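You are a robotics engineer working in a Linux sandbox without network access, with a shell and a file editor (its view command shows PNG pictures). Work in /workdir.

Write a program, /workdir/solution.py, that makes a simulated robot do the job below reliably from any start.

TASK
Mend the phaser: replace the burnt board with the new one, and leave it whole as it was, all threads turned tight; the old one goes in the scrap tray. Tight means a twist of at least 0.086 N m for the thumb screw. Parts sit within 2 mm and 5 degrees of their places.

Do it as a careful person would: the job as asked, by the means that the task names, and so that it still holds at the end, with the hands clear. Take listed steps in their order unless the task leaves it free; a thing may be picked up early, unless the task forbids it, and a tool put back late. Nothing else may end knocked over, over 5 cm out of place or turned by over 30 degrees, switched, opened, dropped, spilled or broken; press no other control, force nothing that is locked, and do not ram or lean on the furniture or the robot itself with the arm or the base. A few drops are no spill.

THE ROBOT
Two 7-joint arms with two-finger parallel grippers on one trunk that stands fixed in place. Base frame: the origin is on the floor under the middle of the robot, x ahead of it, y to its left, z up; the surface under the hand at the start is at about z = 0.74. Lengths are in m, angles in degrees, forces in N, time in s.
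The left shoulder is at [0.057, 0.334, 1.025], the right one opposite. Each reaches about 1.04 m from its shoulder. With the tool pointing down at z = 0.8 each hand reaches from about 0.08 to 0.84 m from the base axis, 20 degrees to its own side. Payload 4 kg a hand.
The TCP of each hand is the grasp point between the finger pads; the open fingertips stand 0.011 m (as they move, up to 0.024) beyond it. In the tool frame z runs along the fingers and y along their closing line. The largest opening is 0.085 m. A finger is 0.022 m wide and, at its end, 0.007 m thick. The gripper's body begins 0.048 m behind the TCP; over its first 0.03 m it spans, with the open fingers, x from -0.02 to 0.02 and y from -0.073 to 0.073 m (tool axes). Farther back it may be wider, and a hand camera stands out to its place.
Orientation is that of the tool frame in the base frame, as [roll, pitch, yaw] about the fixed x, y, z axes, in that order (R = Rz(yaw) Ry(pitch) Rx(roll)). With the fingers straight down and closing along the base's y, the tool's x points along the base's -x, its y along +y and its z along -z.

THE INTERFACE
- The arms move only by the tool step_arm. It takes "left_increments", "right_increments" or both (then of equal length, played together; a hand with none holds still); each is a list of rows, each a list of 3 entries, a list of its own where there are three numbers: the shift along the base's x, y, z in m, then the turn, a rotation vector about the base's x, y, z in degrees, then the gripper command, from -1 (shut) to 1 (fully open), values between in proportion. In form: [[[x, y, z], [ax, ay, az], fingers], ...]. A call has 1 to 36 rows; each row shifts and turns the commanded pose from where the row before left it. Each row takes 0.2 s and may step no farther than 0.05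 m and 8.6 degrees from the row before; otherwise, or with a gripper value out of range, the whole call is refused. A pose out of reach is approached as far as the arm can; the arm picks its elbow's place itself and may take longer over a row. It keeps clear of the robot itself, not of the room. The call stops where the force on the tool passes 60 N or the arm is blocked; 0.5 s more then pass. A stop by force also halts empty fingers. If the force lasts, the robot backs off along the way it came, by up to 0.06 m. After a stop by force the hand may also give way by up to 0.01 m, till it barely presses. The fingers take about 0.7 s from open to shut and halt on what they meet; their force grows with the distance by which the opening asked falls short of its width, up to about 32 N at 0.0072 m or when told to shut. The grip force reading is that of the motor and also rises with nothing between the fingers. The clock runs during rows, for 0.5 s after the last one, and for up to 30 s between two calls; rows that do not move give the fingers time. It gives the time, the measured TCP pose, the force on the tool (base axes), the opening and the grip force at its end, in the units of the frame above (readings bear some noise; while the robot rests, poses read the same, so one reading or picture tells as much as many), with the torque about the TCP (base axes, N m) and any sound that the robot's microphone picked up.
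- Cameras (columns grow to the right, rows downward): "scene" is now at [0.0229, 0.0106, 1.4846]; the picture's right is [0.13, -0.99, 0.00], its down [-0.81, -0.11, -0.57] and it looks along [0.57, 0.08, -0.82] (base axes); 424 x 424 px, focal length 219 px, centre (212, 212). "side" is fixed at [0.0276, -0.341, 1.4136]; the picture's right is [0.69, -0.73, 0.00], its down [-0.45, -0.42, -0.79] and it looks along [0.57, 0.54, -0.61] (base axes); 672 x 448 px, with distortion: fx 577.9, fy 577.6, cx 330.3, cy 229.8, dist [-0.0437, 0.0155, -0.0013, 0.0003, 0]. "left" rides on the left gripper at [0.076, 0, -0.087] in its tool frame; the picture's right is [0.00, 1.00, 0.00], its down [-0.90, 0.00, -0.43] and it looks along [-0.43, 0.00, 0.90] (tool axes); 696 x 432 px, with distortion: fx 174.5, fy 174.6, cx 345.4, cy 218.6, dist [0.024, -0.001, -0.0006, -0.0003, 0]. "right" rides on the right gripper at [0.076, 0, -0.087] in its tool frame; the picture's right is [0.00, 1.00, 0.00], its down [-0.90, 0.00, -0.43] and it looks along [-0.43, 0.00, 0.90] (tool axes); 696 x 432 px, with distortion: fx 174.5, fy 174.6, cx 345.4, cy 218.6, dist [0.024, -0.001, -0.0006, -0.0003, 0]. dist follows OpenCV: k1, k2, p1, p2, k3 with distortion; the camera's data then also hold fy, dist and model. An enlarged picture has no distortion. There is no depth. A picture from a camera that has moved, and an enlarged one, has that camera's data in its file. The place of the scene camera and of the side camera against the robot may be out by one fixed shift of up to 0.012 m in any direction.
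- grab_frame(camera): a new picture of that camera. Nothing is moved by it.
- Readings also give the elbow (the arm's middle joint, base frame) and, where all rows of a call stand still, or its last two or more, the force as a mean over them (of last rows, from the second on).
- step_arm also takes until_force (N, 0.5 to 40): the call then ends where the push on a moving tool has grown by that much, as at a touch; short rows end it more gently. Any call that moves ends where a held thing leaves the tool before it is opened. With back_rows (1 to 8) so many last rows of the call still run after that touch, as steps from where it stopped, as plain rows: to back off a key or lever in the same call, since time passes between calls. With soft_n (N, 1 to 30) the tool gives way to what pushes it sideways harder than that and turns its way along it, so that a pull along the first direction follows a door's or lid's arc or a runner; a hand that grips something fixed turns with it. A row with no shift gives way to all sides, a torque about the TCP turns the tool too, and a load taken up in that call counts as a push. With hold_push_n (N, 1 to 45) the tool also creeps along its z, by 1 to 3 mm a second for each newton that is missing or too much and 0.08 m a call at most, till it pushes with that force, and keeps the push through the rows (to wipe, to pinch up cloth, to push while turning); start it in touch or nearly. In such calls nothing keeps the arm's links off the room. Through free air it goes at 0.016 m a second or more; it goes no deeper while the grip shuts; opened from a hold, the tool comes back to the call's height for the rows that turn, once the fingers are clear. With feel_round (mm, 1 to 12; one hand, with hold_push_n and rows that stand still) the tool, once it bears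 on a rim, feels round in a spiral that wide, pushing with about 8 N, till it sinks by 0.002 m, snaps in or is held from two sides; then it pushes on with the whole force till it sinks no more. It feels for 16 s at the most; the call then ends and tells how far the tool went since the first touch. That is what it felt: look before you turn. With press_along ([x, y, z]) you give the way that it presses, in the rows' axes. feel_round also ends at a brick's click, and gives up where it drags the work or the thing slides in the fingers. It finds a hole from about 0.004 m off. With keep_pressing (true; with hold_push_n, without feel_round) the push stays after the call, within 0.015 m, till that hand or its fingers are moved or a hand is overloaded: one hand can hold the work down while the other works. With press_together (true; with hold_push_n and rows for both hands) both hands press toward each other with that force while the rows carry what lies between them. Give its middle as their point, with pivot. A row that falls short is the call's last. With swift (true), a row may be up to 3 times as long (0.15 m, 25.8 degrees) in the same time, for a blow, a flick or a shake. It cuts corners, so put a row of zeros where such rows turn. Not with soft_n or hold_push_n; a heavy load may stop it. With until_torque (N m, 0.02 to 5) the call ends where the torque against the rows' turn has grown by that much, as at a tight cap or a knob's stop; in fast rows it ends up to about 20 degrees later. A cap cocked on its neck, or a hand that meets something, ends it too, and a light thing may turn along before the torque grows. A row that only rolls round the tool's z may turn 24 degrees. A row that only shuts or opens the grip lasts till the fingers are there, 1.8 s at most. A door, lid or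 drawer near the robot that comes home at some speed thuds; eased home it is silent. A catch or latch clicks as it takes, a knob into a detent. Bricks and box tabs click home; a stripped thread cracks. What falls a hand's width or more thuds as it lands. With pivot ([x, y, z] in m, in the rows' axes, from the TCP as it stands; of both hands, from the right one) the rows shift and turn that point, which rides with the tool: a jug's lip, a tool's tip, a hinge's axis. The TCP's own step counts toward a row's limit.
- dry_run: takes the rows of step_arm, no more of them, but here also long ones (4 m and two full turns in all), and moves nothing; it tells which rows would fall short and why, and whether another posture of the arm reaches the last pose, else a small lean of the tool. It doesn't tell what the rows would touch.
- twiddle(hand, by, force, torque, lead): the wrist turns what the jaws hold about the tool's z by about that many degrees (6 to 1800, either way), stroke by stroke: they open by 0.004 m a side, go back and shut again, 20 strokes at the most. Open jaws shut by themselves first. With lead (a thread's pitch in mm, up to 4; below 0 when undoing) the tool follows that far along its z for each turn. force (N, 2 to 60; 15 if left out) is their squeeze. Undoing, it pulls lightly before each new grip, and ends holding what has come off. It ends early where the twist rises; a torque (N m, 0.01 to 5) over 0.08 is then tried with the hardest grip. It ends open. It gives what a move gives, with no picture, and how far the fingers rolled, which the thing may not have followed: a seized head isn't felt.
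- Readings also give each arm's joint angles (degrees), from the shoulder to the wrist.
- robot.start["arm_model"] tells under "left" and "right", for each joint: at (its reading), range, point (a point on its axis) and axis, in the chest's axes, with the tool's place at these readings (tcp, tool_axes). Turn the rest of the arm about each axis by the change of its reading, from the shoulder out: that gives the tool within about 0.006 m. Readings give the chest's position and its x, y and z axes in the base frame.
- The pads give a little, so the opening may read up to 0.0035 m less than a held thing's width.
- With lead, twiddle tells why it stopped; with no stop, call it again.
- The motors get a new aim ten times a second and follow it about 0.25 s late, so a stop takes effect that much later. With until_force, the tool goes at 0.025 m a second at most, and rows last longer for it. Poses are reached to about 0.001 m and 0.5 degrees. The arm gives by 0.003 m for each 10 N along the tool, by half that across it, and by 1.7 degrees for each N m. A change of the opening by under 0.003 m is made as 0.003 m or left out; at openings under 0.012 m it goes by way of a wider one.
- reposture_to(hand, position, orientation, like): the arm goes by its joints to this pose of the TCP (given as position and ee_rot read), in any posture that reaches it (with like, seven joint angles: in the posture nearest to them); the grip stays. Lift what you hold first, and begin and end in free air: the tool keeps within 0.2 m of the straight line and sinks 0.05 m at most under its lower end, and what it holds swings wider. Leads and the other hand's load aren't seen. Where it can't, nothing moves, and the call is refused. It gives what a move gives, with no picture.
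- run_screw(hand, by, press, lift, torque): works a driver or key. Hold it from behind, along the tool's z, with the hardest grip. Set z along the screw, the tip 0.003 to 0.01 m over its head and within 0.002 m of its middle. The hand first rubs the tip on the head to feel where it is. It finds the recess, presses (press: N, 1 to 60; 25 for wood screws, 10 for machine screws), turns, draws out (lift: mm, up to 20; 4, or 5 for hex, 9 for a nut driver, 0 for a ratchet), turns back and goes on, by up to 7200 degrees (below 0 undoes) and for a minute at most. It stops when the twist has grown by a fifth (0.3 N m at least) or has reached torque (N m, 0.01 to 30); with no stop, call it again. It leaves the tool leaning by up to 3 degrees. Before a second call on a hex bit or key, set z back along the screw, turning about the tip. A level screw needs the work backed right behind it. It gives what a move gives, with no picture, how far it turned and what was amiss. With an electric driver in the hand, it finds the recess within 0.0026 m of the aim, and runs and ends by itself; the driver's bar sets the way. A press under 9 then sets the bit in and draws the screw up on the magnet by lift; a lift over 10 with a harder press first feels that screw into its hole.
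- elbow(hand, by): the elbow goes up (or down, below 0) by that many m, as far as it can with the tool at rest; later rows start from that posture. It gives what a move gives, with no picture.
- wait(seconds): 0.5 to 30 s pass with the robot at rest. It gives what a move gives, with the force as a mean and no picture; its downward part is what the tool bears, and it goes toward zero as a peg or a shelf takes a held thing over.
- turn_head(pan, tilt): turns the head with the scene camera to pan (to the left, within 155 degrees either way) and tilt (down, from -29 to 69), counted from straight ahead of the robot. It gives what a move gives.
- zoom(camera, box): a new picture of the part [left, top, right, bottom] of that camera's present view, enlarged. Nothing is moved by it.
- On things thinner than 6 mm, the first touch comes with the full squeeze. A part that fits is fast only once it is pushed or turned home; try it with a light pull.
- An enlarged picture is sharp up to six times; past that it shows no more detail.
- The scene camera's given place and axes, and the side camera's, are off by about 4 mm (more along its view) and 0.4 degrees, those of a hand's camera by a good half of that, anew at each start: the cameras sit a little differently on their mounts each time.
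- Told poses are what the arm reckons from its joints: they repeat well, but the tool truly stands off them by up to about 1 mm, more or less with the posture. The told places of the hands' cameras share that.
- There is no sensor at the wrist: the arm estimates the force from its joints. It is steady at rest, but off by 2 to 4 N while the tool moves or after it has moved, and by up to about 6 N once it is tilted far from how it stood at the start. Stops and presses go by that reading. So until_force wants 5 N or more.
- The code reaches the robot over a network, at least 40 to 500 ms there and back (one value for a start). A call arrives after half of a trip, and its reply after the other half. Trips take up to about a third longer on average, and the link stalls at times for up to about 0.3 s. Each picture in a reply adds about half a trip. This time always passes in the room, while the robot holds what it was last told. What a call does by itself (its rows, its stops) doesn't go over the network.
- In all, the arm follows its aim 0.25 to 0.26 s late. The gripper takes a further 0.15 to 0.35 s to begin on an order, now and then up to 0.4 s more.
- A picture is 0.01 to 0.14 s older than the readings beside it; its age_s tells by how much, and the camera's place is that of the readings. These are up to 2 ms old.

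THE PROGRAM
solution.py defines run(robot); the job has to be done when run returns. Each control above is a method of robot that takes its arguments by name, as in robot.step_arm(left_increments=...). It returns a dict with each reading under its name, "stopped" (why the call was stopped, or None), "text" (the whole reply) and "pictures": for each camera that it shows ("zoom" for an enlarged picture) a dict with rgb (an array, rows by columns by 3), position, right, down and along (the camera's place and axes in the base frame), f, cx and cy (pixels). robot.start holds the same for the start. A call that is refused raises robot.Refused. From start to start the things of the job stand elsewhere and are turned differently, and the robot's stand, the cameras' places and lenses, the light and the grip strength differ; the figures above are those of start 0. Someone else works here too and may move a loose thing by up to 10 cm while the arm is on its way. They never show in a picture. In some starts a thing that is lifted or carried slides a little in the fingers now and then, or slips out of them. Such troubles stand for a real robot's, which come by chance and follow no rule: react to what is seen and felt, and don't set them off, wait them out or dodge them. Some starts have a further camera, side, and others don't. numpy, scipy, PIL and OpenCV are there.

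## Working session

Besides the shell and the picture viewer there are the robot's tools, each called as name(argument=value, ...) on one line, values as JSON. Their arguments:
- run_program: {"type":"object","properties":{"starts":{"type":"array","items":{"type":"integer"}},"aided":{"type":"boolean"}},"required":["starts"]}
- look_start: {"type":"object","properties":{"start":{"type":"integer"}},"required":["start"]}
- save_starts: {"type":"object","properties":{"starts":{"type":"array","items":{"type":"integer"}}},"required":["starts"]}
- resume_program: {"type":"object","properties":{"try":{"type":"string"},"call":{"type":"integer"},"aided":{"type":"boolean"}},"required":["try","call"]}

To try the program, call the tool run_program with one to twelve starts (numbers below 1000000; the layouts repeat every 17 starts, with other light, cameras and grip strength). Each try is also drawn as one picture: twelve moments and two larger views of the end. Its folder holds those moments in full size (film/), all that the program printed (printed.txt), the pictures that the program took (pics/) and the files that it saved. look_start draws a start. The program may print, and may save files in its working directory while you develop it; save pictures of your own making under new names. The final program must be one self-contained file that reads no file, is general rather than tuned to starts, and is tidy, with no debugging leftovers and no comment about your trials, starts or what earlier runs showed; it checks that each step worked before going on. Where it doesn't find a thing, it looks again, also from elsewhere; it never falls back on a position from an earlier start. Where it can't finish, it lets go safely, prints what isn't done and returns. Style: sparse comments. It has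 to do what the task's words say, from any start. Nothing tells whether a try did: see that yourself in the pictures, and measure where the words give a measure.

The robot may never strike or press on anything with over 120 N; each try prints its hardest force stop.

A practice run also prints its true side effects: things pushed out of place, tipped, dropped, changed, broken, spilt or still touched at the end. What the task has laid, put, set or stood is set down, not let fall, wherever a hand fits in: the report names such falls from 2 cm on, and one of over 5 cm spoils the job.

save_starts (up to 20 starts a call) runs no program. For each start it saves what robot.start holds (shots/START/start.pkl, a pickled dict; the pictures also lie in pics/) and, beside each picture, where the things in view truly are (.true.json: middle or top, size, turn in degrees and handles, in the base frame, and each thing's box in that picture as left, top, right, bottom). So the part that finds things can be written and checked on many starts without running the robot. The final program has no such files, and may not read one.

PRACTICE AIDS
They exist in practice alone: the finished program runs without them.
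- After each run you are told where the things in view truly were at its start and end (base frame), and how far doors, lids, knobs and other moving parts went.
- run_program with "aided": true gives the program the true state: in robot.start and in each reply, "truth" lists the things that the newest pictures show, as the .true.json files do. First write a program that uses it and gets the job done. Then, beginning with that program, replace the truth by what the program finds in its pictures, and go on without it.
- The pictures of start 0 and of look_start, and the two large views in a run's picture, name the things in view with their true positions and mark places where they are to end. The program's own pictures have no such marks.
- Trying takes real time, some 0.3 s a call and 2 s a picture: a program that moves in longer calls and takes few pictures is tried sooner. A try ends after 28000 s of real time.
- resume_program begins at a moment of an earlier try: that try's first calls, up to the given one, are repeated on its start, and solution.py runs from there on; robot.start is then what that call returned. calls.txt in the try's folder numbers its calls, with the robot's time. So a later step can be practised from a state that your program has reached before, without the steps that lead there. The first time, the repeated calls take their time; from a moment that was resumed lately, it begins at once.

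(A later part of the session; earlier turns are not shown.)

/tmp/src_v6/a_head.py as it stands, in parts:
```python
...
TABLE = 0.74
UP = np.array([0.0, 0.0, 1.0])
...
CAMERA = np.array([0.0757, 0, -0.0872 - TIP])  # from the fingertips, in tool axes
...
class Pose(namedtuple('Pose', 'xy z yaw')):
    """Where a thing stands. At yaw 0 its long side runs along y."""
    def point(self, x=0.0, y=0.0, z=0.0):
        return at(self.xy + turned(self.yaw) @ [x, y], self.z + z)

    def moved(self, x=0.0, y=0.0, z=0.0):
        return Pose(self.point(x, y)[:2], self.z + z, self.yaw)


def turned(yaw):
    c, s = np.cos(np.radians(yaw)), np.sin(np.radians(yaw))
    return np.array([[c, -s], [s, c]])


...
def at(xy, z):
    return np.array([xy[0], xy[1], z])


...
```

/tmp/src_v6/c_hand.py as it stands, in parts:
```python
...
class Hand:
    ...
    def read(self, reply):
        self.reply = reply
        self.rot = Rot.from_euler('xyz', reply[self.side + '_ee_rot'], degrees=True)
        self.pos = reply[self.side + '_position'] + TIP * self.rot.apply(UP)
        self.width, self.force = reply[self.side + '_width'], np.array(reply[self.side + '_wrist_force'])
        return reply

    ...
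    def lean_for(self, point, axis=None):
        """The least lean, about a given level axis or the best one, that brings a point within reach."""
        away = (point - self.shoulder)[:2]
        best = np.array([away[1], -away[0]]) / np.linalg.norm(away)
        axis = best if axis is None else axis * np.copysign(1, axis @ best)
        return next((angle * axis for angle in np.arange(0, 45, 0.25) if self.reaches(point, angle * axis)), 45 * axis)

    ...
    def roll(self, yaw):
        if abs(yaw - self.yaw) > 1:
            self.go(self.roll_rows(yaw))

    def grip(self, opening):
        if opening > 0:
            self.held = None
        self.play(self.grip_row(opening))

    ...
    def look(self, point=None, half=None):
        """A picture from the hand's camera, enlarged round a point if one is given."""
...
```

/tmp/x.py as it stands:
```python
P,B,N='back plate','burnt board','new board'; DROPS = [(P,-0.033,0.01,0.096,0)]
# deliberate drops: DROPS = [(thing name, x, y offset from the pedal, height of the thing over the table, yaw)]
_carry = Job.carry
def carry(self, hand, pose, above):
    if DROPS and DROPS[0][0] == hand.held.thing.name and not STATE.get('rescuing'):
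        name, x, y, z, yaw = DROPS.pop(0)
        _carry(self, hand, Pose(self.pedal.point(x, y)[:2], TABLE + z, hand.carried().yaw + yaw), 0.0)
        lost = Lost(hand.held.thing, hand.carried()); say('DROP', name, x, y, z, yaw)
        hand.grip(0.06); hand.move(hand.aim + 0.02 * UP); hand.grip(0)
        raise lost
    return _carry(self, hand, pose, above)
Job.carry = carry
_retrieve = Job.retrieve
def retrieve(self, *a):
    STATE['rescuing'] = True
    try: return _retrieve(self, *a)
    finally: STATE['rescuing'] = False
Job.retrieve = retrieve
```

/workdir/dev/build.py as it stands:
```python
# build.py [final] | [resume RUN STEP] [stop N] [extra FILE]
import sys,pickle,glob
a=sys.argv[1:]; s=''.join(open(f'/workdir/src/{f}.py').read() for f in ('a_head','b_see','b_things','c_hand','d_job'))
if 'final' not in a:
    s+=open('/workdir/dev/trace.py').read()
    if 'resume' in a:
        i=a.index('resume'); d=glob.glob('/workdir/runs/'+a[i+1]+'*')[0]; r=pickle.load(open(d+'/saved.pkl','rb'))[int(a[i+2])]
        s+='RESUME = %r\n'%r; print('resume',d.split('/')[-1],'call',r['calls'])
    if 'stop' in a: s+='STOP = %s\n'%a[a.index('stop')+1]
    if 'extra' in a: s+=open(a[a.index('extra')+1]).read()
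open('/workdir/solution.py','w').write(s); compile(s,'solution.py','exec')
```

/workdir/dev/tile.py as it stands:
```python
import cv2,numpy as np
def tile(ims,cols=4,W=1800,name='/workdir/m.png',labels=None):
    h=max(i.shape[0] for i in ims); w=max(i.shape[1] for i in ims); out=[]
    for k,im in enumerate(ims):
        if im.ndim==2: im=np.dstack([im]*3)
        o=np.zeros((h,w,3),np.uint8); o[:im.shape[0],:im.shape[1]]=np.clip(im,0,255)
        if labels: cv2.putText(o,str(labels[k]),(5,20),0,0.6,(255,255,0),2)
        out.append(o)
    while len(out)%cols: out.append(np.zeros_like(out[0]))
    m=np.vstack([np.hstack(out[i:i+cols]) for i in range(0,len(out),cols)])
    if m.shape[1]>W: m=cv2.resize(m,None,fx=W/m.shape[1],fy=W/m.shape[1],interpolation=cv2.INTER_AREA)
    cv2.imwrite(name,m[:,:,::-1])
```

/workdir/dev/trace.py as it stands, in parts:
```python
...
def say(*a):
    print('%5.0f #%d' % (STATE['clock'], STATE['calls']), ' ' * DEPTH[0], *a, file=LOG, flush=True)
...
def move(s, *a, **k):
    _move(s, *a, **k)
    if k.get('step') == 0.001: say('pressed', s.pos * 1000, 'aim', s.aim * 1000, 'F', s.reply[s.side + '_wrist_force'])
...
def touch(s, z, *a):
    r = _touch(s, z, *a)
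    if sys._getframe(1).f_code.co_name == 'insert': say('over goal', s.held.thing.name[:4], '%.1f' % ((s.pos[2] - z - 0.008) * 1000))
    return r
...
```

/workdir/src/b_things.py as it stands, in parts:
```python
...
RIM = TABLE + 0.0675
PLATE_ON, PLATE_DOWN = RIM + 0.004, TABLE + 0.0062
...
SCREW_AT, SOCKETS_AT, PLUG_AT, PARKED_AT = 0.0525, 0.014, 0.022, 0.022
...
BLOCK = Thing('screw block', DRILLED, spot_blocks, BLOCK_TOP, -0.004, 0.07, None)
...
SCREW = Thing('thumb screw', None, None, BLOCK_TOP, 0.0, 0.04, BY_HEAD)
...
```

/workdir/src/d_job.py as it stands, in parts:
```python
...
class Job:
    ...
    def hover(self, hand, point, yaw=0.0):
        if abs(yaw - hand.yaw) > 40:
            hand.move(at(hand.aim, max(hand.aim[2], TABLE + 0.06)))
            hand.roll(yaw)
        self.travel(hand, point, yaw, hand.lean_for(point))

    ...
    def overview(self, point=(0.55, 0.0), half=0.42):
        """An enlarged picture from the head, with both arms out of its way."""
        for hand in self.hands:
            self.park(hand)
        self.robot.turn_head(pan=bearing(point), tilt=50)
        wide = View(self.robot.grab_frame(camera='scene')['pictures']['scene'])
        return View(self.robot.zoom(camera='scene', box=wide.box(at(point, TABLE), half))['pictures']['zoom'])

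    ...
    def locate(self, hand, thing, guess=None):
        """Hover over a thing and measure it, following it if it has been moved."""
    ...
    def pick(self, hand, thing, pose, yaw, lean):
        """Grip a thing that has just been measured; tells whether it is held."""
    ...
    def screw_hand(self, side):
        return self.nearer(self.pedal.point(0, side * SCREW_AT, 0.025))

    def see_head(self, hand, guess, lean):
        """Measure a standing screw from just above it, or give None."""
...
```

```bash
cd /workdir && cat dev/x_drop.py; cat dev/trace.py; cat dev/dg.py; for r in 045 066 070 072 073; do python dev/dg.py $r | grep -o "s[1278] slid [^;]*" ; done
```

```text
# deliberate drops: DROPS = [(thing name, x, y offset from the pedal, height of the thing over the table, yaw)]
_carry = Job.carry
def carry(self, hand, pose, above):
    if DROPS and DROPS[0][0] == hand.held.thing.name and not STATE.get('rescuing'):
        name, x, y, z, yaw = DROPS.pop(0)
        _carry(self, hand, Pose(self.pedal.point(x, y)[:2], TABLE + z, hand.carried().yaw + yaw), 0.0)
        lost = Lost(hand.held.thing, hand.carried()); say('DROP', name, x, y, z, yaw)
        hand.grip(0.06); hand.move(hand.aim + 0.02 * UP); hand.grip(0)
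        raise lost
    return _carry(self, hand, pose, above)
Job.carry = carry
_retrieve = Job.retrieve
def retrieve(self, *a):
    STATE['rescuing'] = True
    try: return _retrieve(self, *a)
    finally: STATE['rescuing'] = False
Job.retrieve = retrieve


# ---- development tracing
import pickle, functools, traceback, sys
np.set_printoptions(precision=1, suppress=True, linewidth=250)
LOG = open('log.txt', 'w'); DEPTH = [0]; STATE = dict(clock=0, truth=[], n=0, calls=0); PICS = []
def say(*a):
    print('%5.0f #%d' % (STATE['clock'], STATE['calls']), ' ' * DEPTH[0], *a, file=LOG, flush=True)
def brief(x):
    if isinstance(x, Pose): return '<%.1f %.1f %.1f y%.1f>' % (*x.xy * 1000, x.z * 1000, x.yaw)
    if isinstance(x, Hand): return x.side[0].upper()
    if isinstance(x, Thing): return x.name
    if isinstance(x, View): return 'v%s' % getattr(x, 'n', '?')
    if isinstance(x, (Grasp, Job)): return ''
    if isinstance(x, np.ndarray): return '' if x.ndim > 1 else '[' + ' '.join('%.4f' % v for v in x) + ']'
    if isinstance(x, (tuple, list)): return '(' + ' '.join(brief(v) for v in x[:6]) + ')'
    if isinstance(x, float): return '%.4g' % x
    if callable(x): return getattr(x, '__name__', '')
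    return str(x)
def tr():
    return '; '.join('%s %s y%.0f t%.0f' % (t['name'].split()[0], ' '.join('%.0f' % (c * 1000) for c in t['centre']), t['yaw'] + 90, t.get('tilt', 0)) for t in STATE['truth']
        if 'centre' in t and t['name'] in ('back plate', 'new board', 'burnt board', 'thumb screw', 'phaser pedal', 'screw block'))
class Spy:
    def __init__(s, robot): s.r = robot; s.Refused = robot.Refused; s.start = robot.start
    def __getattr__(s, name):
        def call(**k):
            r = getattr(s.r, name)(**k); STATE['calls'] += 1
            STATE['clock'] = r.get('clock', STATE['clock'])
            if r.get('pictures') and 'truth' in r: STATE['truth'] = r['truth']['things'] if isinstance(r['truth'], dict) else r['truth']
            if name == 'zoom' and STATE['calls'] < 10: say('zoom keys', list(r))
            opts = {a: b for a, b in k.items() if 'increments' not in a}
            if name in ('twiddle', 'reposture_to') or (name == 'step_arm' and (opts or r.get('stopped') or 'heard' in r['text'] or 'reach' in r['text'])):
                side = k.get('hand') or ('left' if 'left_increments' in k else 'right')
                std = ('clock', 'left_', 'right_', 'chest', 'head pan', 'right joints', 'left joints')
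                extra = ' | '.join(l[:60] if 'changed by as much' in l else l[:330] for l in r['text'].split('\n') if not l.startswith(std))
                say('*', side[0], opts, np.array(r[side + '_position']) * 1000 - [0, 0, 24], r[side + '_ee_rot'], 'F', r[side + '_wrist_force'], 'w', r[side + '_width'], extra)
            return r
        return call
def traced(f, name, quiet=False):
    @functools.wraps(f)
    def g(*a, **k):
        if not quiet: say(name, *[brief(x) for x in a])
        DEPTH[0] += 1
        try: r = f(*a, **k)
        except Lost as e: say('LOST in', name, brief(e.args)); raise
        finally: DEPTH[0] -= 1
        if quiet: say(name, *[brief(x) for x in a], '->', brief(r))
        elif r is not None: say('->', brief(r))
        return r
    return g
for _n, _f in list(vars(Job).items()):
    if callable(_f) and _n not in ('__init__', 'other', 'park', 'travel', 'hover', 'nearer', 'steps', 'screw_hand', 'plate_hand', 'board_grips', 'overview', 'patiently', 'release', 'carry'): setattr(Job, _n, traced(_f, _n))
_fit = fit
def fit(view, outline, pose, *a, **k):
    p, q = _fit(view, outline, pose, *a, **k)
    say('fit', brief(view), len(outline), brief(p), 'q%.2f' % q, 'from', brief(pose))
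    if hasattr(view, 'n'): PICS[view.n]['fits'].append((outline, tuple(pose), tuple(p), q))
    return p, q
_mh = measure_head
def measure_head(view, guess, *a):
    p = _mh(view, guess, *a); say('head', brief(view), brief(p), 'from', brief(guess))
    if p and hasattr(view, 'n'): PICS[view.n]['fits'].append((circle(0.0074, HEAD_TOP), tuple(guess), tuple(p), 1))
    return p
_spot, _tri = spot, triangulate
def triangulate(*a):
    global spot
    t, spot = spot, _spot
    try: r = _tri(*a)
    finally: spot = t
    say('triangulate', brief(a), '->', brief(r)); return r
spot = traced(spot, 'spot', True); camera_error = traced(camera_error, 'camera_error', True)
def keep(v):
    v.n = len(PICS); cv2.imwrite('v%03d.png' % v.n, v.rgb[:, :, ::-1])
    PICS.append(dict(position=v.position, right=v.axes[0], down=v.axes[1], along=v.axes[2], f=v.focal[0], fy=v.focal[1], cx=v.centre[0], cy=v.centre[1], dist=v.dist,
        tool=v.tool and (v.tool[0], v.tool[1].as_quat(), v.tool[2]), truth=STATE['truth'], fits=[]))
    if STATE['truth']: say('   T v%d' % v.n, tr())
    return v
_look, _over, _settle = Hand.look, Job.overview, Hand.settle
Hand.look = lambda s, *a, **k: keep(_look(s, *a, **k))
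Job.overview = lambda s, *a, **k: keep(_over(s, *a, **k))
def settle(s, p):
    _settle(s, p); say('settled', (s.pos - p) * 1000, 'lean', s.lean, 'yaw %.1f' % s.yaw, 'J', [round(x) for x in s.reply[s.side + '_joint angles']])
Hand.settle = settle
_move = Hand.move
def move(s, *a, **k):
    _move(s, *a, **k)
    if k.get('step') == 0.001: say('pressed', s.pos * 1000, 'aim', s.aim * 1000, 'F', s.reply[s.side + '_wrist_force'])
Hand.move = move
_press = Hand.press
def press(s, *a, **k):
    p0, a0, n = s.pos.copy(), s.aim.copy(), STATE['calls']; _press(s, *a, **k)
    say('press', s.side[0], a[0], 'n', STATE['calls'] - n, 'dpos', (s.pos - p0) * 1000, 'daim', (s.aim - a0) * 1000, 'F', s.force)
Hand.press = press
_untwist = Hand.untwist
def untwist(s):
    j = [round(x) for x in s.reply[s.side + '_joint angles']]; _untwist(s); k = [round(x) for x in s.reply[s.side + '_joint angles']]
    if STATE.get(s.side) != k: say('home', s.side[0], j, *(['UNTWISTED', k] if k != j else []))
    STATE[s.side] = k
Hand.untwist = untwist
_touch = Hand.touch
def touch(s, z, *a):
    r = _touch(s, z, *a)
    if sys._getframe(1).f_code.co_name == 'insert': say('over goal', s.held.thing.name[:4], '%.1f' % ((s.pos[2] - z - 0.008) * 1000))
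    return r
Hand.touch = touch
_probe = Job.probe
def probe(s, h, *a):
    r = _probe(s, h, *a); say('PROBED %.1f' % (r * 1000), h.side[0], 'z %.1f' % (a[0][2] * 1000), 'lean', h.lean, [round(x) for x in h.reply[h.side + '_joint angles']]); return r
Job.probe = probe
SAVED = {}
def snapshot(job):
    return dict(job={k: v for k, v in vars(job).items() if k not in ('robot', 'hands', 'left', 'right')},
        hands=[{k: v for k, v in vars(h).items() if k not in ('robot', 'wide', 'reply')} for h in job.hands])
def plain(x):
    if isinstance(x, Held): return ('raw', None)
    if isinstance(x, Pose): return ('Pose', [x.xy.tolist(), float(x.z), float(x.yaw)])
    if isinstance(x, Rot): return ('Rot', x.as_quat().tolist())
    if isinstance(x, np.ndarray): return ('arr', x.tolist())
    if isinstance(x, dict): return ('dict', [(k, plain(v)) for k, v in x.items()])
    if isinstance(x, (tuple, list)): return (type(x).__name__ if type(x) in (tuple, list) else 'tuple', [plain(v) for v in x])
    if isinstance(x, (np.floating, np.integer, np.bool_)): return ('raw', x.item())
    return ('raw', x if x is None or isinstance(x, (int, float, str, bool)) else None)
def unplain(p):
    k, v = p
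    return {'Pose': lambda: Pose(np.array(v[0]), v[1], v[2]), 'Rot': lambda: Rot.from_quat(v), 'arr': lambda: np.array(v), 'dict': lambda: {a: unplain(b) for a, b in v},
        'tuple': lambda: tuple(map(unplain, v)), 'list': lambda: list(map(unplain, v)), 'raw': lambda: v}[k]()
_steps = Job.steps
RESUME = None; STOP = None
def steps(job):
    S = _steps(job)
    if RESUME:
        st = unplain(RESUME['state']); vars(job).update(st['job']); STATE['calls'] += RESUME['calls']
        for h, d in zip(job.hands, st['hands']): vars(h).update(d)
    return [(s[0], i, *s) for i, s in enumerate(S) if not (RESUME and i < RESUME['step']) and not (STOP is not None and i >= STOP)]
Job.steps = steps
_pat = Job.patiently
def patiently(job, *a):
    if isinstance(a[0], int):
        SAVED[a[0]] = dict(step=a[0], calls=STATE['calls'], state=plain(snapshot(job))); STATE['step'] = a[0]; say('=== STEP', a[0], a[1]); a = a[2:]
    try: return _pat(job, *a)
    except Exception: say(traceback.format_exc().split('\n')[-2]); raise
Job.patiently = patiently
_run = run
def run(robot):
    try: _run(Spy(robot)); print('ran through at %.0f s' % STATE['clock'])
    except Exception as e:
        say(traceback.format_exc()); print('EXC', repr(e)[:200])
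    finally:
        pickle.dump(PICS, open('pics.pkl', 'wb')); pickle.dump(SAVED, open('saved.pkl', 'wb'))
# dg.py RUNPREFIX : digest of a batch
import sys,glob,re
STEPS='look_round|undo_screw|take_plate_off|scrap_burnt_board|fit_new_board|put_plate_on|fit_screw'
for d in sorted(glob.glob('/workdir/runs/%s*'%sys.argv[1]),key=lambda s:(s.split('start')[0],int(s.split('start')[-1]))):
    L=open(d+'/log.txt').read().split('\n'); out=[]; step=-1; n=0; probes=[]; stack=None; tries=0
    for i,l in enumerate(L):
        m=re.search(r'=== STEP (\d+)',l)
        if m: step=int(m.group(1)); n=0
        b=re.sub(r'^ *\d+ #\d+ +','',l)
        if re.match('(%s)\\b'%STEPS,b):
            n+=1
            if n>1: out.append('s%d again'%step)
        if b.startswith('LOST') and not L[i-1].count('LOST'): out.append('s%d %s'%(step,b))
        if re.match('put_back|retrieve|lay_out|find +(?! |pedal)',b): out.append('s%d %s'%(step,b.split()[0]))
        if re.match('probe|insert|plug_in|pick |check_grip',b): stack=b.split()[0]; tries=0; ind=len(l)-len(b)-l.index('#')-len(l[l.index('#'):].split()[0])
        if b.startswith('settled'): tries+=1
        if stack=='check_grip' and re.match('fit|head',b):
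            P=[list(map(float,p.replace('y','').split())) for p in re.findall(r'<([^>]*)>',b)]
            if len(P)==2 and (max(abs(P[0][0]-P[1][0]),abs(P[0][1]-P[1][1]))>1.3 or abs(P[0][3]-P[1][3])>1.5): out.append('s%d slid %s'%(step,[round(a-c,1) for a,c in zip(*P)]))
        if stack and b.startswith('->') and len(l)-len(b)-l.index('#')-len(l[l.index('#'):].split()[0])==ind:
            if stack=='probe': probes.append('%.1f'%(1000*float(b[3:])))
            elif tries>1 or 'False' in b: out.append('s%d %s x%d %s'%(step,stack,tries,b[3:]))
            stack=None
        if re.match(r'(<run_path>\.)?(Stuck|\w+Error|.*Refused)',b): out.append('s%d %s'%(step,l[-70:]))
        if 'out of reach' in l: out.append('s%d SHORT %s'%(step,l[l.index('out of reach')+45:][:110]))
        if b.startswith('over goal back'): probes.append('(%s)'%b.split()[-1])
        if 'UNTWISTED' in l: out.append('s%d %s'%(step,b))
        if 'crack' in l or 'thud' in l: out.append('s%d %s'%(step,'crack' if 'crack' in l else 'thud'))
    print(d.split('/')[-1],'probes',*probes,'|','; '.join(out))
s2 slid [1.5, 0.0, 0.0, 0.0]
s1 slid [-1.3, -0.4, 0.0, 0.0]
s7 slid [-0.8, 1.4, 0.0, 0.0]
s7 slid [-0.4, 1.7, 0.0, 0.0]
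s1 slid [-1.9, -0.4, 0.0, 0.0]
s2 slid [1.4, -0.1, 0.0, 0.0]
s1 slid [-1.6, 0.5, 0.0, 0.0]
s2 slid [2.1, 0.0, 0.0, 0.0]
s2 slid [-1.3, -0.1, 0.0, 0.0]
s2 slid [-1.9, 0.9, 0.0, 0.0]
s8 slid [0.4, -1.4, 0.0, 0.0]
s2 slid [1.4, 0.0, 0.0, 0.0]
s8 slid [-0.2, 1.4, 0.0, 0.0]
s8 slid [-0.5, -1.5, 0.0, 0.0]
```

```bash
cd /workdir && cp -r src /tmp/src_v7 && cat > dev/x_sdrop.py <<'EOF'
# drop both screws on purpose and look at them
def fit_screw(self, side):
    hand = self.screw_hand(side)
    seat = self.pedal.moved(0, side * SCREW_AT)._replace(z=PLATE_ON, yaw=0)
    lean = hand.lean_for(seat.point(z=0.023))
    screw = self.see_head(hand, self.locate(hand, BLOCK).moved(0, side * PARKED_AT)._replace(yaw=0), lean)
    self.pick(hand, SCREW, screw, 0, lean)
    x, y, z = WHERE[side]
    base = self.pedal if z > 0.075 else self.seen[BLOCK.name]
    pose = Pose(base.point(x, y)[:2], TABLE + z, 0)
    self.carry(hand, pose, 0.0)
    hand.grip(0.03); hand.read(self.robot.wait(seconds=2)); say(hand.reply['text'][-200:])
    hand.grip(0.085)
    self.hover(hand, at(pose.xy, TABLE + 0.11))
    hand.look(); hand.look(at(pose.xy, TABLE), 0.12)
    self.overview(); self.overview(pose.xy, 0.2)
    say([t for t in STATE['truth'] if 'thumb' in t['name']])
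    return True
Job.fit_screw = fit_screw
EOF
(echo "WHERE={1:(-0.05,0.02,0.055),-1:(-0.0,-0.085,0.098)}"; cat dev/x_sdrop.py) > /tmp/x.py; python dev/build.py resume 073_start119 7 extra /tmp/x.py
```

```text
resume 073_start119 call 249
```

resume_program(try="073_start119", call=249, aided=true)

```text
start 119: the program ran to its end; ended at 583 s after 56 calls; force stops 0; side effects: none; picture: runs/074_start119/film.png
truly, at the start (base frame, m): back plate middle [0.55, 0.04, 0.813], turned -90.0 degrees; new board middle [0.582, 0.253, 0.752], turned 123.0 degrees; thumb screw middle [0.55, 0.093, 0.813], turned -90.0 degrees; thumb screw middle [0.55, -0.012, 0.813], turned -90.0 degrees; scrap top [0.612, -0.143, 0.744], turned -90.0 degrees; screw block middle [0.505, -0.13, 0.749], turned -90.0 degrees; pole piece middle [0.532, -0.246, 0.759], turned -90.0 degrees; pole piece middle [0.568, -0.246, 0.759], turned -90.0 degrees; scrap tray middle [0.612, -0.143, 0.751], turned -90.0 degrees; pole piece middle [0.532, -0.278, 0.759], turned -90.0 degrees; pole piece middle [0.568, -0.278, 0.759], turned -90.0 degrees; phaser pedal middle [0.55, 0.04, 0.783], turned -90.0 degrees; pole piece middle [0.532, -0.31, 0.759], turned -90.0 degrees; pole piece middle [0.568, -0.31, 0.759], turned -90.0 degrees; pole block middle [0.55, -0.294, 0.748], turned -90.0 degrees; pole piece middle [0.532, -0.342, 0.759], turned -90.0 degrees
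truly, at the end (base frame, m): back plate middle [0.55, 0.04, 0.813], turned -90.0 degrees; new board middle [0.55, 0.054, 0.792], turned -89.0 degrees; thumb screw middle [0.446, -0.062, 0.746], turned 145.0 degrees; thumb screw middle [0.546, -0.094, 0.751], turned -103.0 degrees; burnt board middle [0.609, -0.144, 0.756], turned -90.0 degrees; scrap top [0.612, -0.143, 0.744], turned -90.0 degrees; pole piece middle [0.532, -0.342, 0.759], turned -90.0 degrees; pole piece middle [0.532, -0.31, 0.759], turned -90.0 degrees; bone top nut middle [0.515, 0.451, 0.753], turned 0.0 degrees; pole piece middle [0.532, -0.278, 0.759], turned -90.0 degrees; bush nut middle [0.495, 0.499, 0.752], turned -39.0 degrees; pole piece middle [0.532, -0.246, 0.759], turned -90.0 degrees; pole piece middle [0.568, -0.342, 0.759], turned -90.0 degrees; pole piece middle [0.568, -0.31, 0.759], turned -90.0 degrees; pole block middle [0.55, -0.294, 0.748], turned -90.0 degrees; pole piece middle [0.568, -0.278, 0.759], turned -90.0 degrees
ran through at 583 s
```

```bash
cd /workdir && cut -c1-600 runs/074_start119/log.txt | grep -v "fit v\|spot v\|settled"; ls runs/074_start119/*.png
```

```text
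  528 #253  === STEP 7 tightening the left screw
  528 #253  locate  R screw block
  528 #253   home l [-82, 9, -84, 104, 10, 76, 175]
  530 #255      T v0 back 550 40 813 y0 t0; new 550 54 792 y1 t0; thumb 506 -108 759 y178 t0; thumb 505 -153 759 y170 t0; burnt 609 -144 756 y0 t0; screw 506 -130 749 y0 t0; phaser 550 40 783 y0 t0
  530 #255  -> <505.8 -130.8 758.0 y-0.1>
  530 #255  see_head  R <505.8 -108.8 758.0 y0.0> [0.0000 -0.0000]
  534 #258      T v1 back 550 40 813 y0 t0; new 550 54 792 y1 t0; thumb 506 -108 759 y178 t0; thumb 505 -153 759 y170 t0; burnt 609 -144 756 y0 t0; screw 506 -130 749 y0 t0; phaser 550 40 783 y0 t0
  534 #258   head v1 <505.4 -109.2 758.0 y0.0> from <505.8 -108.8 758.0 y0.0>
  534 #258  -> <505.4 -109.2 758.0 y0.0>
  534 #258  pick  R thumb screw <505.4 -109.2 758.0 y0.0> 0 [0.0000 -0.0000]
  537 #261   * r {'until_force': 8} [ 505.5 -109.2  759.8] [-179.9, -0.1, 179.7] F [-0.9, -0.5, -0.1] w 0.0269 
  537 #262      T v2 back 550 40 813 y0 t0; new 550 54 792 y1 t0; thumb 506 -108 759 y178 t0; thumb 505 -153 759 y170 t0; burnt 609 -144 756 y0 t0; screw 506 -130 749 y0 t0; phaser 550 40 783 y0 t0
  537 #262   head v2 <505.1 -109.0 758.0 y0.0> from <505.4 -109.2 758.0 y0.0>
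  540 #264  -> True
  545 #267  45.0, 101.9, 40.1, 50.7, 115.7]
right_elbow: [0.3541, -0.3341, 1.3261]
chest position: [0.0001, 0.0, 1.0248]
chest axes: [[1.0, 0.0, 0.0], [0.0, 1.0, 0.0], [0.0, 0.0, 1.0]]
head pan, tilt: [0.0, 50.1]
  548 #270     T v3 back 550 40 813 y0 t0; new 550 54 792 y1 t0; thumb 446 -62 746 y235 t63; thumb 505 -153 759 y170 t0; burnt 609 -144 756 y0 t0; screw 505 -130 749 y0 t0; phaser 550 40 783 y0 t0
  548 #271     T v4 back 550 40 813 y0 t0; new 550 54 792 y1 t0; thumb 446 -62 746 y235 t63; thumb 505 -153 759 y170 t0; burnt 609 -144 756 y0 t0; screw 505 -130 749 y0 t0; phaser 550 40 783 y0 t0
  551 #272  home r [-82, 9, -84, 104, 9, 75, 175]
  552 #275     T v5 back 550 40 813 y0 t0; new 550 54 792 y1 t0; thumb 446 -62 746 y235 t63; thumb 505 -153 759 y170 t0; burnt 609 -144 756 y0 t0
  554 #278     T v6 back 550 40 813 y0 t0; new 550 54 792 y1 t0; thumb 446 -62 746 y235 t63; thumb 505 -153 759 y170 t0; burnt 609 -144 756 y0 t0
  554 #278  [{'name': 'thumb screw', 'centre': [0.446, -0.062, 0.746], 'size': [0.017, 0.017, 0.023], 'yaw': 145.0, 'tilt': 63, 'foot_top_z': [0.731, 0.762]}, {'name': 'thumb screw', 'centre': [0.505, -0.153, 0.759], 'size': [0.017, 0.017, 0.023], 'yaw': 80.0, 'tilt': 0, 'foot_top_z': [0.748, 0.771]}]
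  554 #278  === STEP 8 tightening the right screw
  554 #278  locate  R screw block
  557 #280      T v7 back 550 40 813 y0 t0; new 550 54 792 y1 t0; thumb 446 -62 746 y235 t63; thumb 505 -153 759 y170 t0; burnt 609 -144 756 y0 t0; screw 505 -130 749 y0 t0; phaser 550 40 783 y0 t0
  557 #280  -> <505.6 -131.4 758.0 y-0.1>
  557 #280  see_head  R <505.6 -153.4 758.0 y0.0> [0.0000 -0.0000]
  560 #283      T v8 back 550 40 813 y0 t0; new 550 54 792 y1 t0; thumb 446 -62 746 y235 t63; thumb 505 -153 759 y170 t0; burnt 609 -144 756 y0 t0; screw 505 -130 749 y0 t0; phaser 550 40 783 y0 t0
  560 #283   head v8 <504.6 -153.7 758.0 y0.0> from <505.6 -153.4 758.0 y0.0>
  560 #283  -> <504.6 -153.7 758.0 y0.0>
  560 #283  pick  R thumb screw <504.6 -153.7 758.0 y0.0> 0 [0.0000 -0.0000]
  564 #286   * r {'until_force': 8} [ 504.5 -153.8  759.1] [180.0, -0.1, 179.7] F [0.3, -0.2, 0.5] w 0.0273 
  564 #287      T v9 back 550 40 813 y0 t0; new 550 54 792 y1 t0; thumb 446 -62 746 y235 t63; thumb 505 -153 759 y170 t0; burnt 609 -144 756 y0 t0; screw 505 -130 749 y0 t0
  564 #287   head v9 <504.2 -153.5 758.0 y0.0> from <504.6 -153.7 758.0 y0.0>
  566 #289  -> True
  570 #291  * r {} [551.3 -45.3 840. ] [180.0, -0.1, 179.7] F [-1.5, -1.1, -1.0] w 0.03 heard: thud
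  573 #292  46.7, 73.7, 38.4, 69.2, 123.7]
right_elbow: [0.3911, -0.293, 1.2821]
chest position: [0.0001, 0.0, 1.0248]
chest axes: [[1.0, 0.0, 0.0], [0.0, 1.0, 0.0], [0.0, 0.0, 1.0]]
head pan, tilt: [-13.6, 50.1]
  575 #295     T v10 back 550 40 813 y0 t0; new 550 54 792 y1 t0; thumb 446 -62 746 y235 t63; thumb 546 -94 751 y-13 t180; burnt 609 -144 756 y0 t0; phaser 550 40 783 y0 t0; screw 505 -131 749 y0 t0
  575 #296     T v11 back 550 40 813 y0 t0; new 550 54 792 y1 t0; thumb 446 -62 746 y235 t63; thumb 546 -94 751 y-13 t180; burnt 609 -144 756 y0 t0; phaser 550 40 783 y0 t0; screw 505 -131 749 y0 t0
  578 #297  home r [-82, 9, -84, 104, 9, 76, 175]
  579 #300     T v12 back 550 40 813 y0 t0; new 550 54 792 y1 t0; thumb 446 -62 746 y235 t63; thumb 546 -94 751 y-13 t180; burnt 609 -144 756 y0 t0
  581 #303     T v13 back 550 40 813 y0 t0; new 550 54 792 y1 t0; thumb 446 -62 746 y235 t63; thumb 546 -94 751 y-13 t180; burnt 609 -144 756 y0 t0
  581 #303  [{'name': 'thumb screw', 'centre': [0.446, -0.062, 0.746], 'size': [0.017, 0.017, 0.023], 'yaw': 145.0, 'tilt': 63, 'foot_top_z': [0.731, 0.762]}, {'name': 'thumb screw', 'centre': [0.546, -0.094, 0.751], 'size': [0.017, 0.017, 0.023], 'yaw': -103.0, 'tilt': 180, 'foot_top_z': [0.74, 0.763]}]
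  581 #303  withdraw 
  582 #304   home r [-81, 9, -84, 104, 9, 76, 175]
runs/074_start119/film.png
runs/074_start119/v000.png
runs/074_start119/v001.png
runs/074_start119/v002.png
runs/074_start119/v003.png
runs/074_start119/v004.png
runs/074_start119/v005.png
runs/074_start119/v006.png
runs/074_start119/v007.png
runs/074_start119/v008.png
runs/074_start119/v009.png
runs/074_start119/v010.png
runs/074_start119/v011.png
runs/074_start119/v012.png
runs/074_start119/v013.png
```

```bash
cd /workdir && python dev/show.py 074_start119 4 6 10 11 13 3 >/dev/null
```

```text
(no output)
```

View /workdir/m.png

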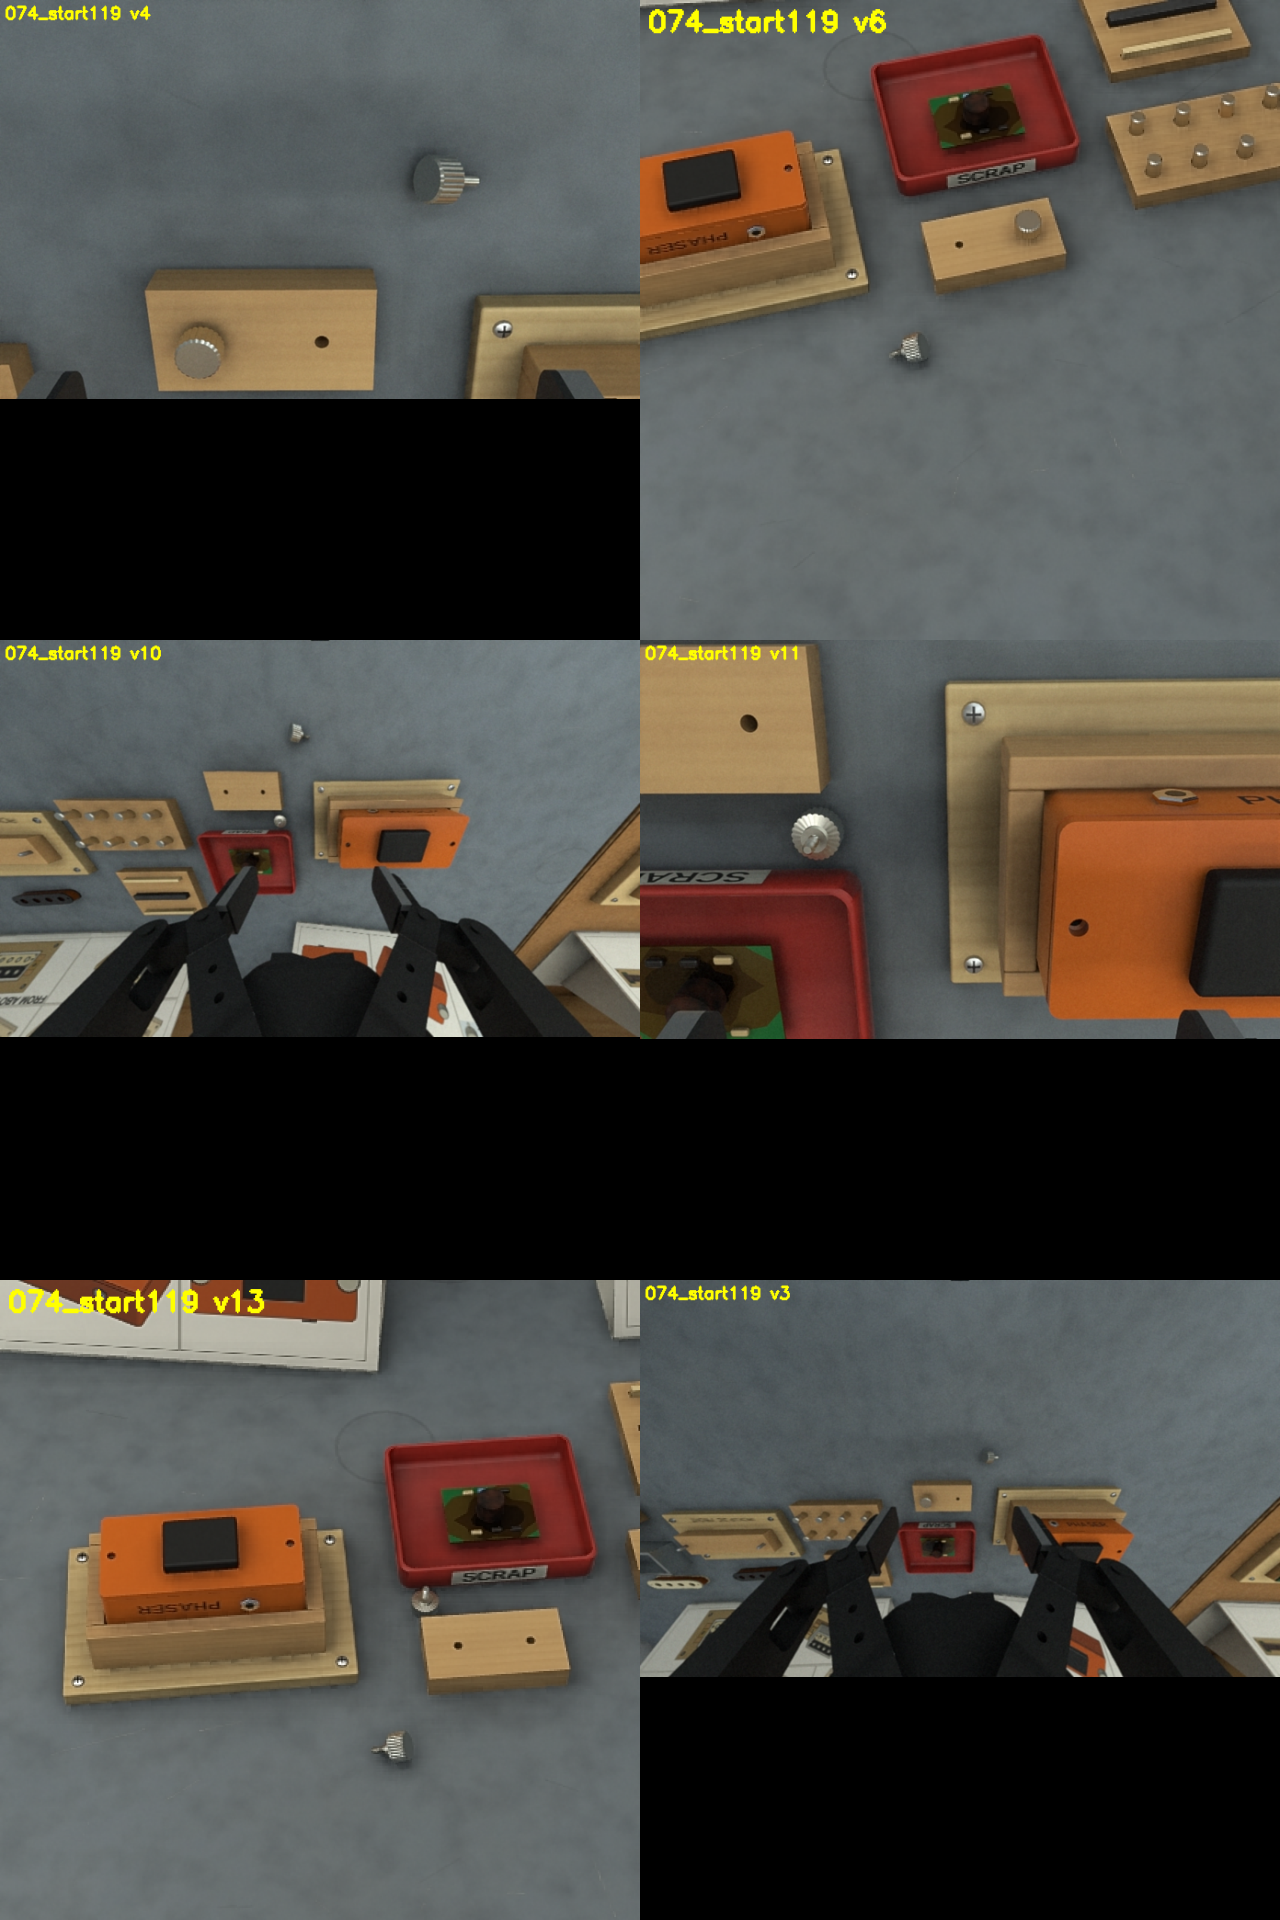

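```bash
cd /workdir && cat dev/lib.py dev/show.py dev/ed.py; python - <<'EOF'
import cv2
a=cv2.imread('runs/074_start119/v004.png'); b=cv2.imread('runs/074_start119/v011.png'); print(a.shape)
s=696/640
def c(im,x,y): x=int(x*s);y=int(y*s); return cv2.resize(im[y-55:y+55,x-55:x+55],None,fx=5,fy=5,interpolation=cv2.INTER_CUBIC)
cv2.imwrite('m.png',cv2.hconcat([c(a,445,180),c(b,175,195)]))
EOF
```

```text
import numpy as np, cv2, json, pickle
from scipy.spatial.transform import Rotation as Rot

def down(yaw=0.0, pitch=0.0):
    return Rot.from_euler('z', yaw, degrees=True) * Rot.from_euler('y', pitch, degrees=True) * Rot.from_euler('xyz', [180, 0, 180], degrees=True)

class Arm:
    def __init__(s, robot, side, grip=1.0):
        s.r, s.side, s.g = robot, side, grip
        st = robot.start
        if side + '_position' not in st:
            st = robot.wait(seconds=0.5)
        s.up(st); s.sync()
    def sync(s):
        s.c, s.cR = s.p.copy(), s.R
    def up(s, r):
        s.last = r
        s.p = np.array(r[s.side + '_position']); s.R = Rot.from_euler('xyz', r[s.side + '_ee_rot'], degrees=True)
        s.F = np.array(r[s.side + '_wrist_force']); s.w = r[s.side + '_width']
        return r
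    def show(s, tag=''):
        r = s.last; k = s.side
        print(tag, 't', r['clock'], 'p', r[k+'_position'], 'rot', r[k+'_ee_rot'], 'F', r[k+'_wrist_force'], 'M', r[k+'_moment'], 'w', r[k+'_width'], 'gf', r[k+'_grasp_force'], 'J', [round(x) for x in r[k+'_joint angles']])
        std = ('clock', 'left_', 'right_', 'chest', 'head pan', 'right joints', 'left joints')
        for l in r['text'].split('\n'):
            if not l.startswith(std): print('     |', l[:260])
    def rows(s, rows, **kw):
        r = s.up(s.r.step_arm(**{s.side + '_increments': rows}, **kw))
        for d, w, g in rows:
            s.c = s.c + d; s.cR = Rot.from_rotvec(w, degrees=True) * s.cR
        if r['stopped'] or 'hold_push_n' in kw or 'soft_n' in kw:
            s.c[2] = s.p[2]
            if np.linalg.norm(s.c - s.p) > 0.0015: s.c = s.p.copy()
            if (s.cR * s.R.inv()).magnitude() > 0.02: s.cR = s.R
        return r
    def mk(s, d, w, n):
        D = np.diff(np.round(np.outer(np.arange(n + 1) / n, d), 4), axis=0).round(4)
        W = np.diff(np.round(np.outer(np.arange(n + 1) / n, w), 1), axis=0).round(1)
        return [[D[i].tolist(), W[i].tolist(), s.g] for i in range(n)]
    def move(s, p=None, R=None, g=None, step=0.03, rstep=8.0, hold=0, **kw):
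        if g is not None: s.g = g
        d = np.zeros(3) if p is None else np.array(p) - s.c
        w = np.zeros(3) if R is None else (R * s.cR.inv()).as_rotvec(degrees=True)
        n = max(1, int(np.ceil(max(np.linalg.norm(d) / step, np.linalg.norm(w) / rstep))))
        rows = s.mk(d, w, n) + [[[0, 0, 0], [0, 0, 0], s.g]] * hold
        for i in range(0, len(rows), 36):
            r = s.rows(rows[i:i + 36], **kw)
            if r['stopped']: break
        return r
    def rel(s, d, **kw):
        return s.move(s.c + d, **kw)
    def grip(s, g, n=1):
        s.g = g
        return s.rows([[[0, 0, 0], [0, 0, 0], g]] * n)
    def width(s, w, n=1):
        return s.grip(G(w), n)
    def tw(s, **kw):
        r = s.up(s.r.twiddle(hand=s.side, **kw)); s.sync()
        s.g = -1 if s.w < 0.02 else G(s.w)
        return r

def G(w): return float(np.clip(w / 0.085 * 2 - 1, -1, 1))

def proj(c, P):
    P = np.atleast_2d(P) - np.array(c['position'])
    x, y, z = P @ np.array(c['right']), P @ np.array(c['down']), P @ np.array(c['along'])
    x, y = x / z, y / z
    if 'dist' in c:
        k1, k2, p1, p2, k3 = c['dist']; r2 = x * x + y * y
        m = 1 + k1 * r2 + k2 * r2 ** 2 + k3 * r2 ** 3
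        x, y = x * m + 2 * p1 * x * y + p2 * (r2 + 2 * x * x), y * m + p1 * (r2 + 2 * y * y) + 2 * p2 * x * y
    return np.stack([c['cx'] + c['f'] * x, c['cy'] + c.get('fy', c['f']) * y], -1)

def zoom_at(robot, cam, P, half, base=None):
    c = base or robot.grab_frame(camera=cam)['pictures'][cam]
    u, v = proj(c, P)[0]
    d = (np.array(P) - c['position']) @ c['along']
    h = half * c['f'] / d
    H, W = c['rgb'].shape[:2]
    hw = h * W / H
    return robot.zoom(camera=cam, box=[int(max(0, u - hw)), int(max(0, v - h)), int(min(W, u + hw)), int(min(H, v + h))])

def truth(r, name):
    t = r.get('truth', [])
    if isinstance(t, dict): t = t['things']
    return [x for x in t if x['name'] == name]
def ptruth(r, keys=('board', 'plate', 'thumb', 'phaser')):
    t = r.get('truth', [])
    print('   T', '; '.join('%s %s y%.0f t%.0f'%(x['name'].split()[0],x['centre'],x['yaw'],x['tilt']) for x in t if any(k in x['name'] for k in keys) and 'fitt' not in x['name']))

def J7(A): return A.last[A.side+'_joint angles'][6]
def roll(A, deg, dz=0.0, step=23.5, **kw):
    n=int(np.ceil(abs(deg)/step))
    return A.rows(A.mk([0,0,dz],[0,0,deg],n), **kw)
def unscrew(A,S,n=8,stroke=290):
    A.move(S+[0,0,0.03],down(0),g=G(0.028))
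    roll(A,-stroke+20)
    A.move(S,step=0.015)
    for i in range(n):
        A.grip(-1)
        roll(A,stroke,dz=stroke/360*0.0007)
        if i==n-1: break
        A.width(0.026); roll(A,-stroke)
    A.show('undone')
# show.py RUN n n n ... : views with their fits
import sys,pickle,glob; sys.path.insert(0,'/workdir/dev')
from tile import *
for f in ('a_head','b_see','b_things'): exec(open(f'/workdir/src/{f}.py').read())
np.set_printoptions(precision=2,suppress=True,linewidth=200)
def rundir(r): return glob.glob('/workdir/runs/'+r)[0] if glob.glob('/workdir/runs/'+r) else glob.glob('/workdir/runs/'+r+'*')[0]
def load(r,n):
    d=rundir(r); p=dict(pickle.load(open(d+'/pics.pkl','rb'))[n]); p['rgb']=cv2.imread(d+'/v%03d.png'%n)[:,:,::-1].copy()
    t=p['tool']; return View(p,(0,0,0),t and (t[0],Rot.from_quat(t[1]),t[2])),p
def draw(v,outline,pose,im=None,col=(0,255,255)):
    im=v.rgb.copy() if im is None else im
    pts,_=placed(outline,pose); ok=v.shows(pts)
    for (u,w),k in zip(v.project(pts)-0.5,ok): cv2.circle(im,(int(u*16),int(w*16)),16,col if k else (255,0,255),-1,cv2.LINE_AA,4)
    return im
def sheet(ims,cols=2,w=640,out='/workdir/m.png'):
    ims=[cv2.resize(i,(w,int(w*i.shape[0]/i.shape[1])),interpolation=cv2.INTER_AREA) for i in ims]; h=max(i.shape[0] for i in ims)
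    rows=(len(ims)+cols-1)//cols; S=np.zeros((rows*h,cols*w,3),np.uint8)
    for k,i in enumerate(ims): S[k//cols*h:k//cols*h+i.shape[0],k%cols*w:k%cols*w+w]=i
    cv2.imwrite(out,S[:,:,::-1])
if __name__=='__main__':
    ims=[]; r=None; cols=2
    for a in sys.argv[1:]:
        if a.startswith('c'): cols=int(a[1:]); continue
        if '_' in a: r=a; continue
        v,p=load(r,int(a)); im=v.rgb.copy()
        for o,g,f,q in p['fits']: draw(v,o,Pose(*f),im)
        cv2.putText(im,'%s v%s'%(r,a),(5,20),0,0.6,(255,255,0),2); ims.append(im)
    sheet(ims,cols,1280//cols)
import re
A,S,T,H,J=['/workdir/src/%s.py'%f for f in ('a_head','b_see','b_things','c_hand','d_job')]
def sub(f,a,b,all=False):
    s=open(f).read(); assert a in s,(f,a); assert all or s.count(a)==1,('many',a); open(f,'w').write(s.replace(a,b))
def repl(f,name,new):
    s=open(f).read()
    m=re.search(r'^    def %s\(.*?(?=\n\n    def |\n\n    # |\n\n\n|\n\Z)'%name,s,re.S|re.M) or re.search(r'^def %s\(.*?(?=\n\n\n|\n\Z)'%name,s,re.S|re.M); assert m,name
    new=new.strip('\n'); open(f,'w').write(s[:m.start()]+new+s[m.end():] if new else s[:m.start()].rstrip('\n')+s[m.end():])
(434, 696, 3)
```

View /workdir/m.png

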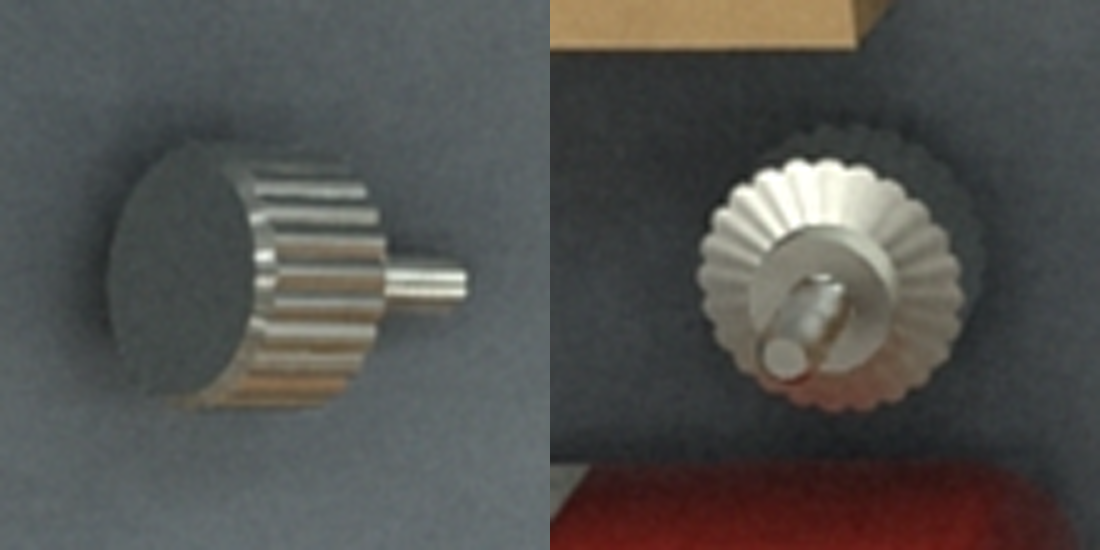

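```bash
cd /workdir && cat > dev/x_sdata.py <<'EOF'
# drop one screw again and again, and take pictures of it
def take_plate_off(self): return True
_undo = Job.undo_screw
def undo(self, side):
    if side < 0: return _undo(self, side)
    rng = np.random.default_rng(int(abs(self.pedal.xy[1]) * 1e6) % 1000)
    hand = self.right; hole = self.seen[BLOCK.name].moved(0, -PARKED_AT)._replace(yaw=0)
    self.overview(self.pedal.xy, 0.3)
    screw = self.see_head(hand, hole, (0, 0)); self.pick(hand, SCREW, screw, 0, (0, 0))
    for k in range(10):
        if hand.width > 0.008:
            hand.held = None
            t = rng.uniform(0, 1); xy = hole.xy * (1 - t) + self.pedal.point(0, -0.05)[:2] * t
            z = TABLE + 0.098 if t > 0.35 else TABLE + 0.06
            if k % 2: xy, z = np.array([0.42, self.pedal.xy[1] - 0.08]) + rng.uniform(-0.02, 0.02, 2), TABLE + 0.03
            hand.move(at(hand.aim, RIM + 0.04)); hand.roll(0); hand.move(at(xy, RIM + 0.04), lean=hand.lean_for(at(xy, z))); hand.move(at(xy, z)); say('DROP', xy * 1000, z)
            hand.grip(0.04); hand.read(self.robot.wait(seconds=1.5))
        v = self.overview(self.pedal.xy, 0.3)
        T = [t for t in STATE['truth'] if 'thumb' in t['name'] and t['tilt'] > 10]
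        if not T: say('not seen'); break
        c = np.array(T[0]['centre']); say('SCREW', v.n, c * 1000, T[0]['tilt'])
        hand.grip(0.036)
        self.hover(hand, at(c[:2] + rng.uniform(-0.006, 0.006, 2) + turned(-90) @ [CAMERA[0], 0], RIM + 0.03), -90)
        hand.look(c, 0.04)
        self.hover(hand, at(c, max(c[2] + 0.03, TABLE + 0.05)), -rng.uniform(0, 180))
        hand.touch(TABLE + 0.002); hand.move(hand.aim + 0.001 * UP); hand.grip(0); say('blind', hand.width, hand.pos * 1000)
        hand.move(hand.aim + 0.03 * UP)
    return True
Job.undo_screw = undo
EOF
python dev/build.py stop 3 extra dev/x_sdata.py
```

```text
(no output)
```

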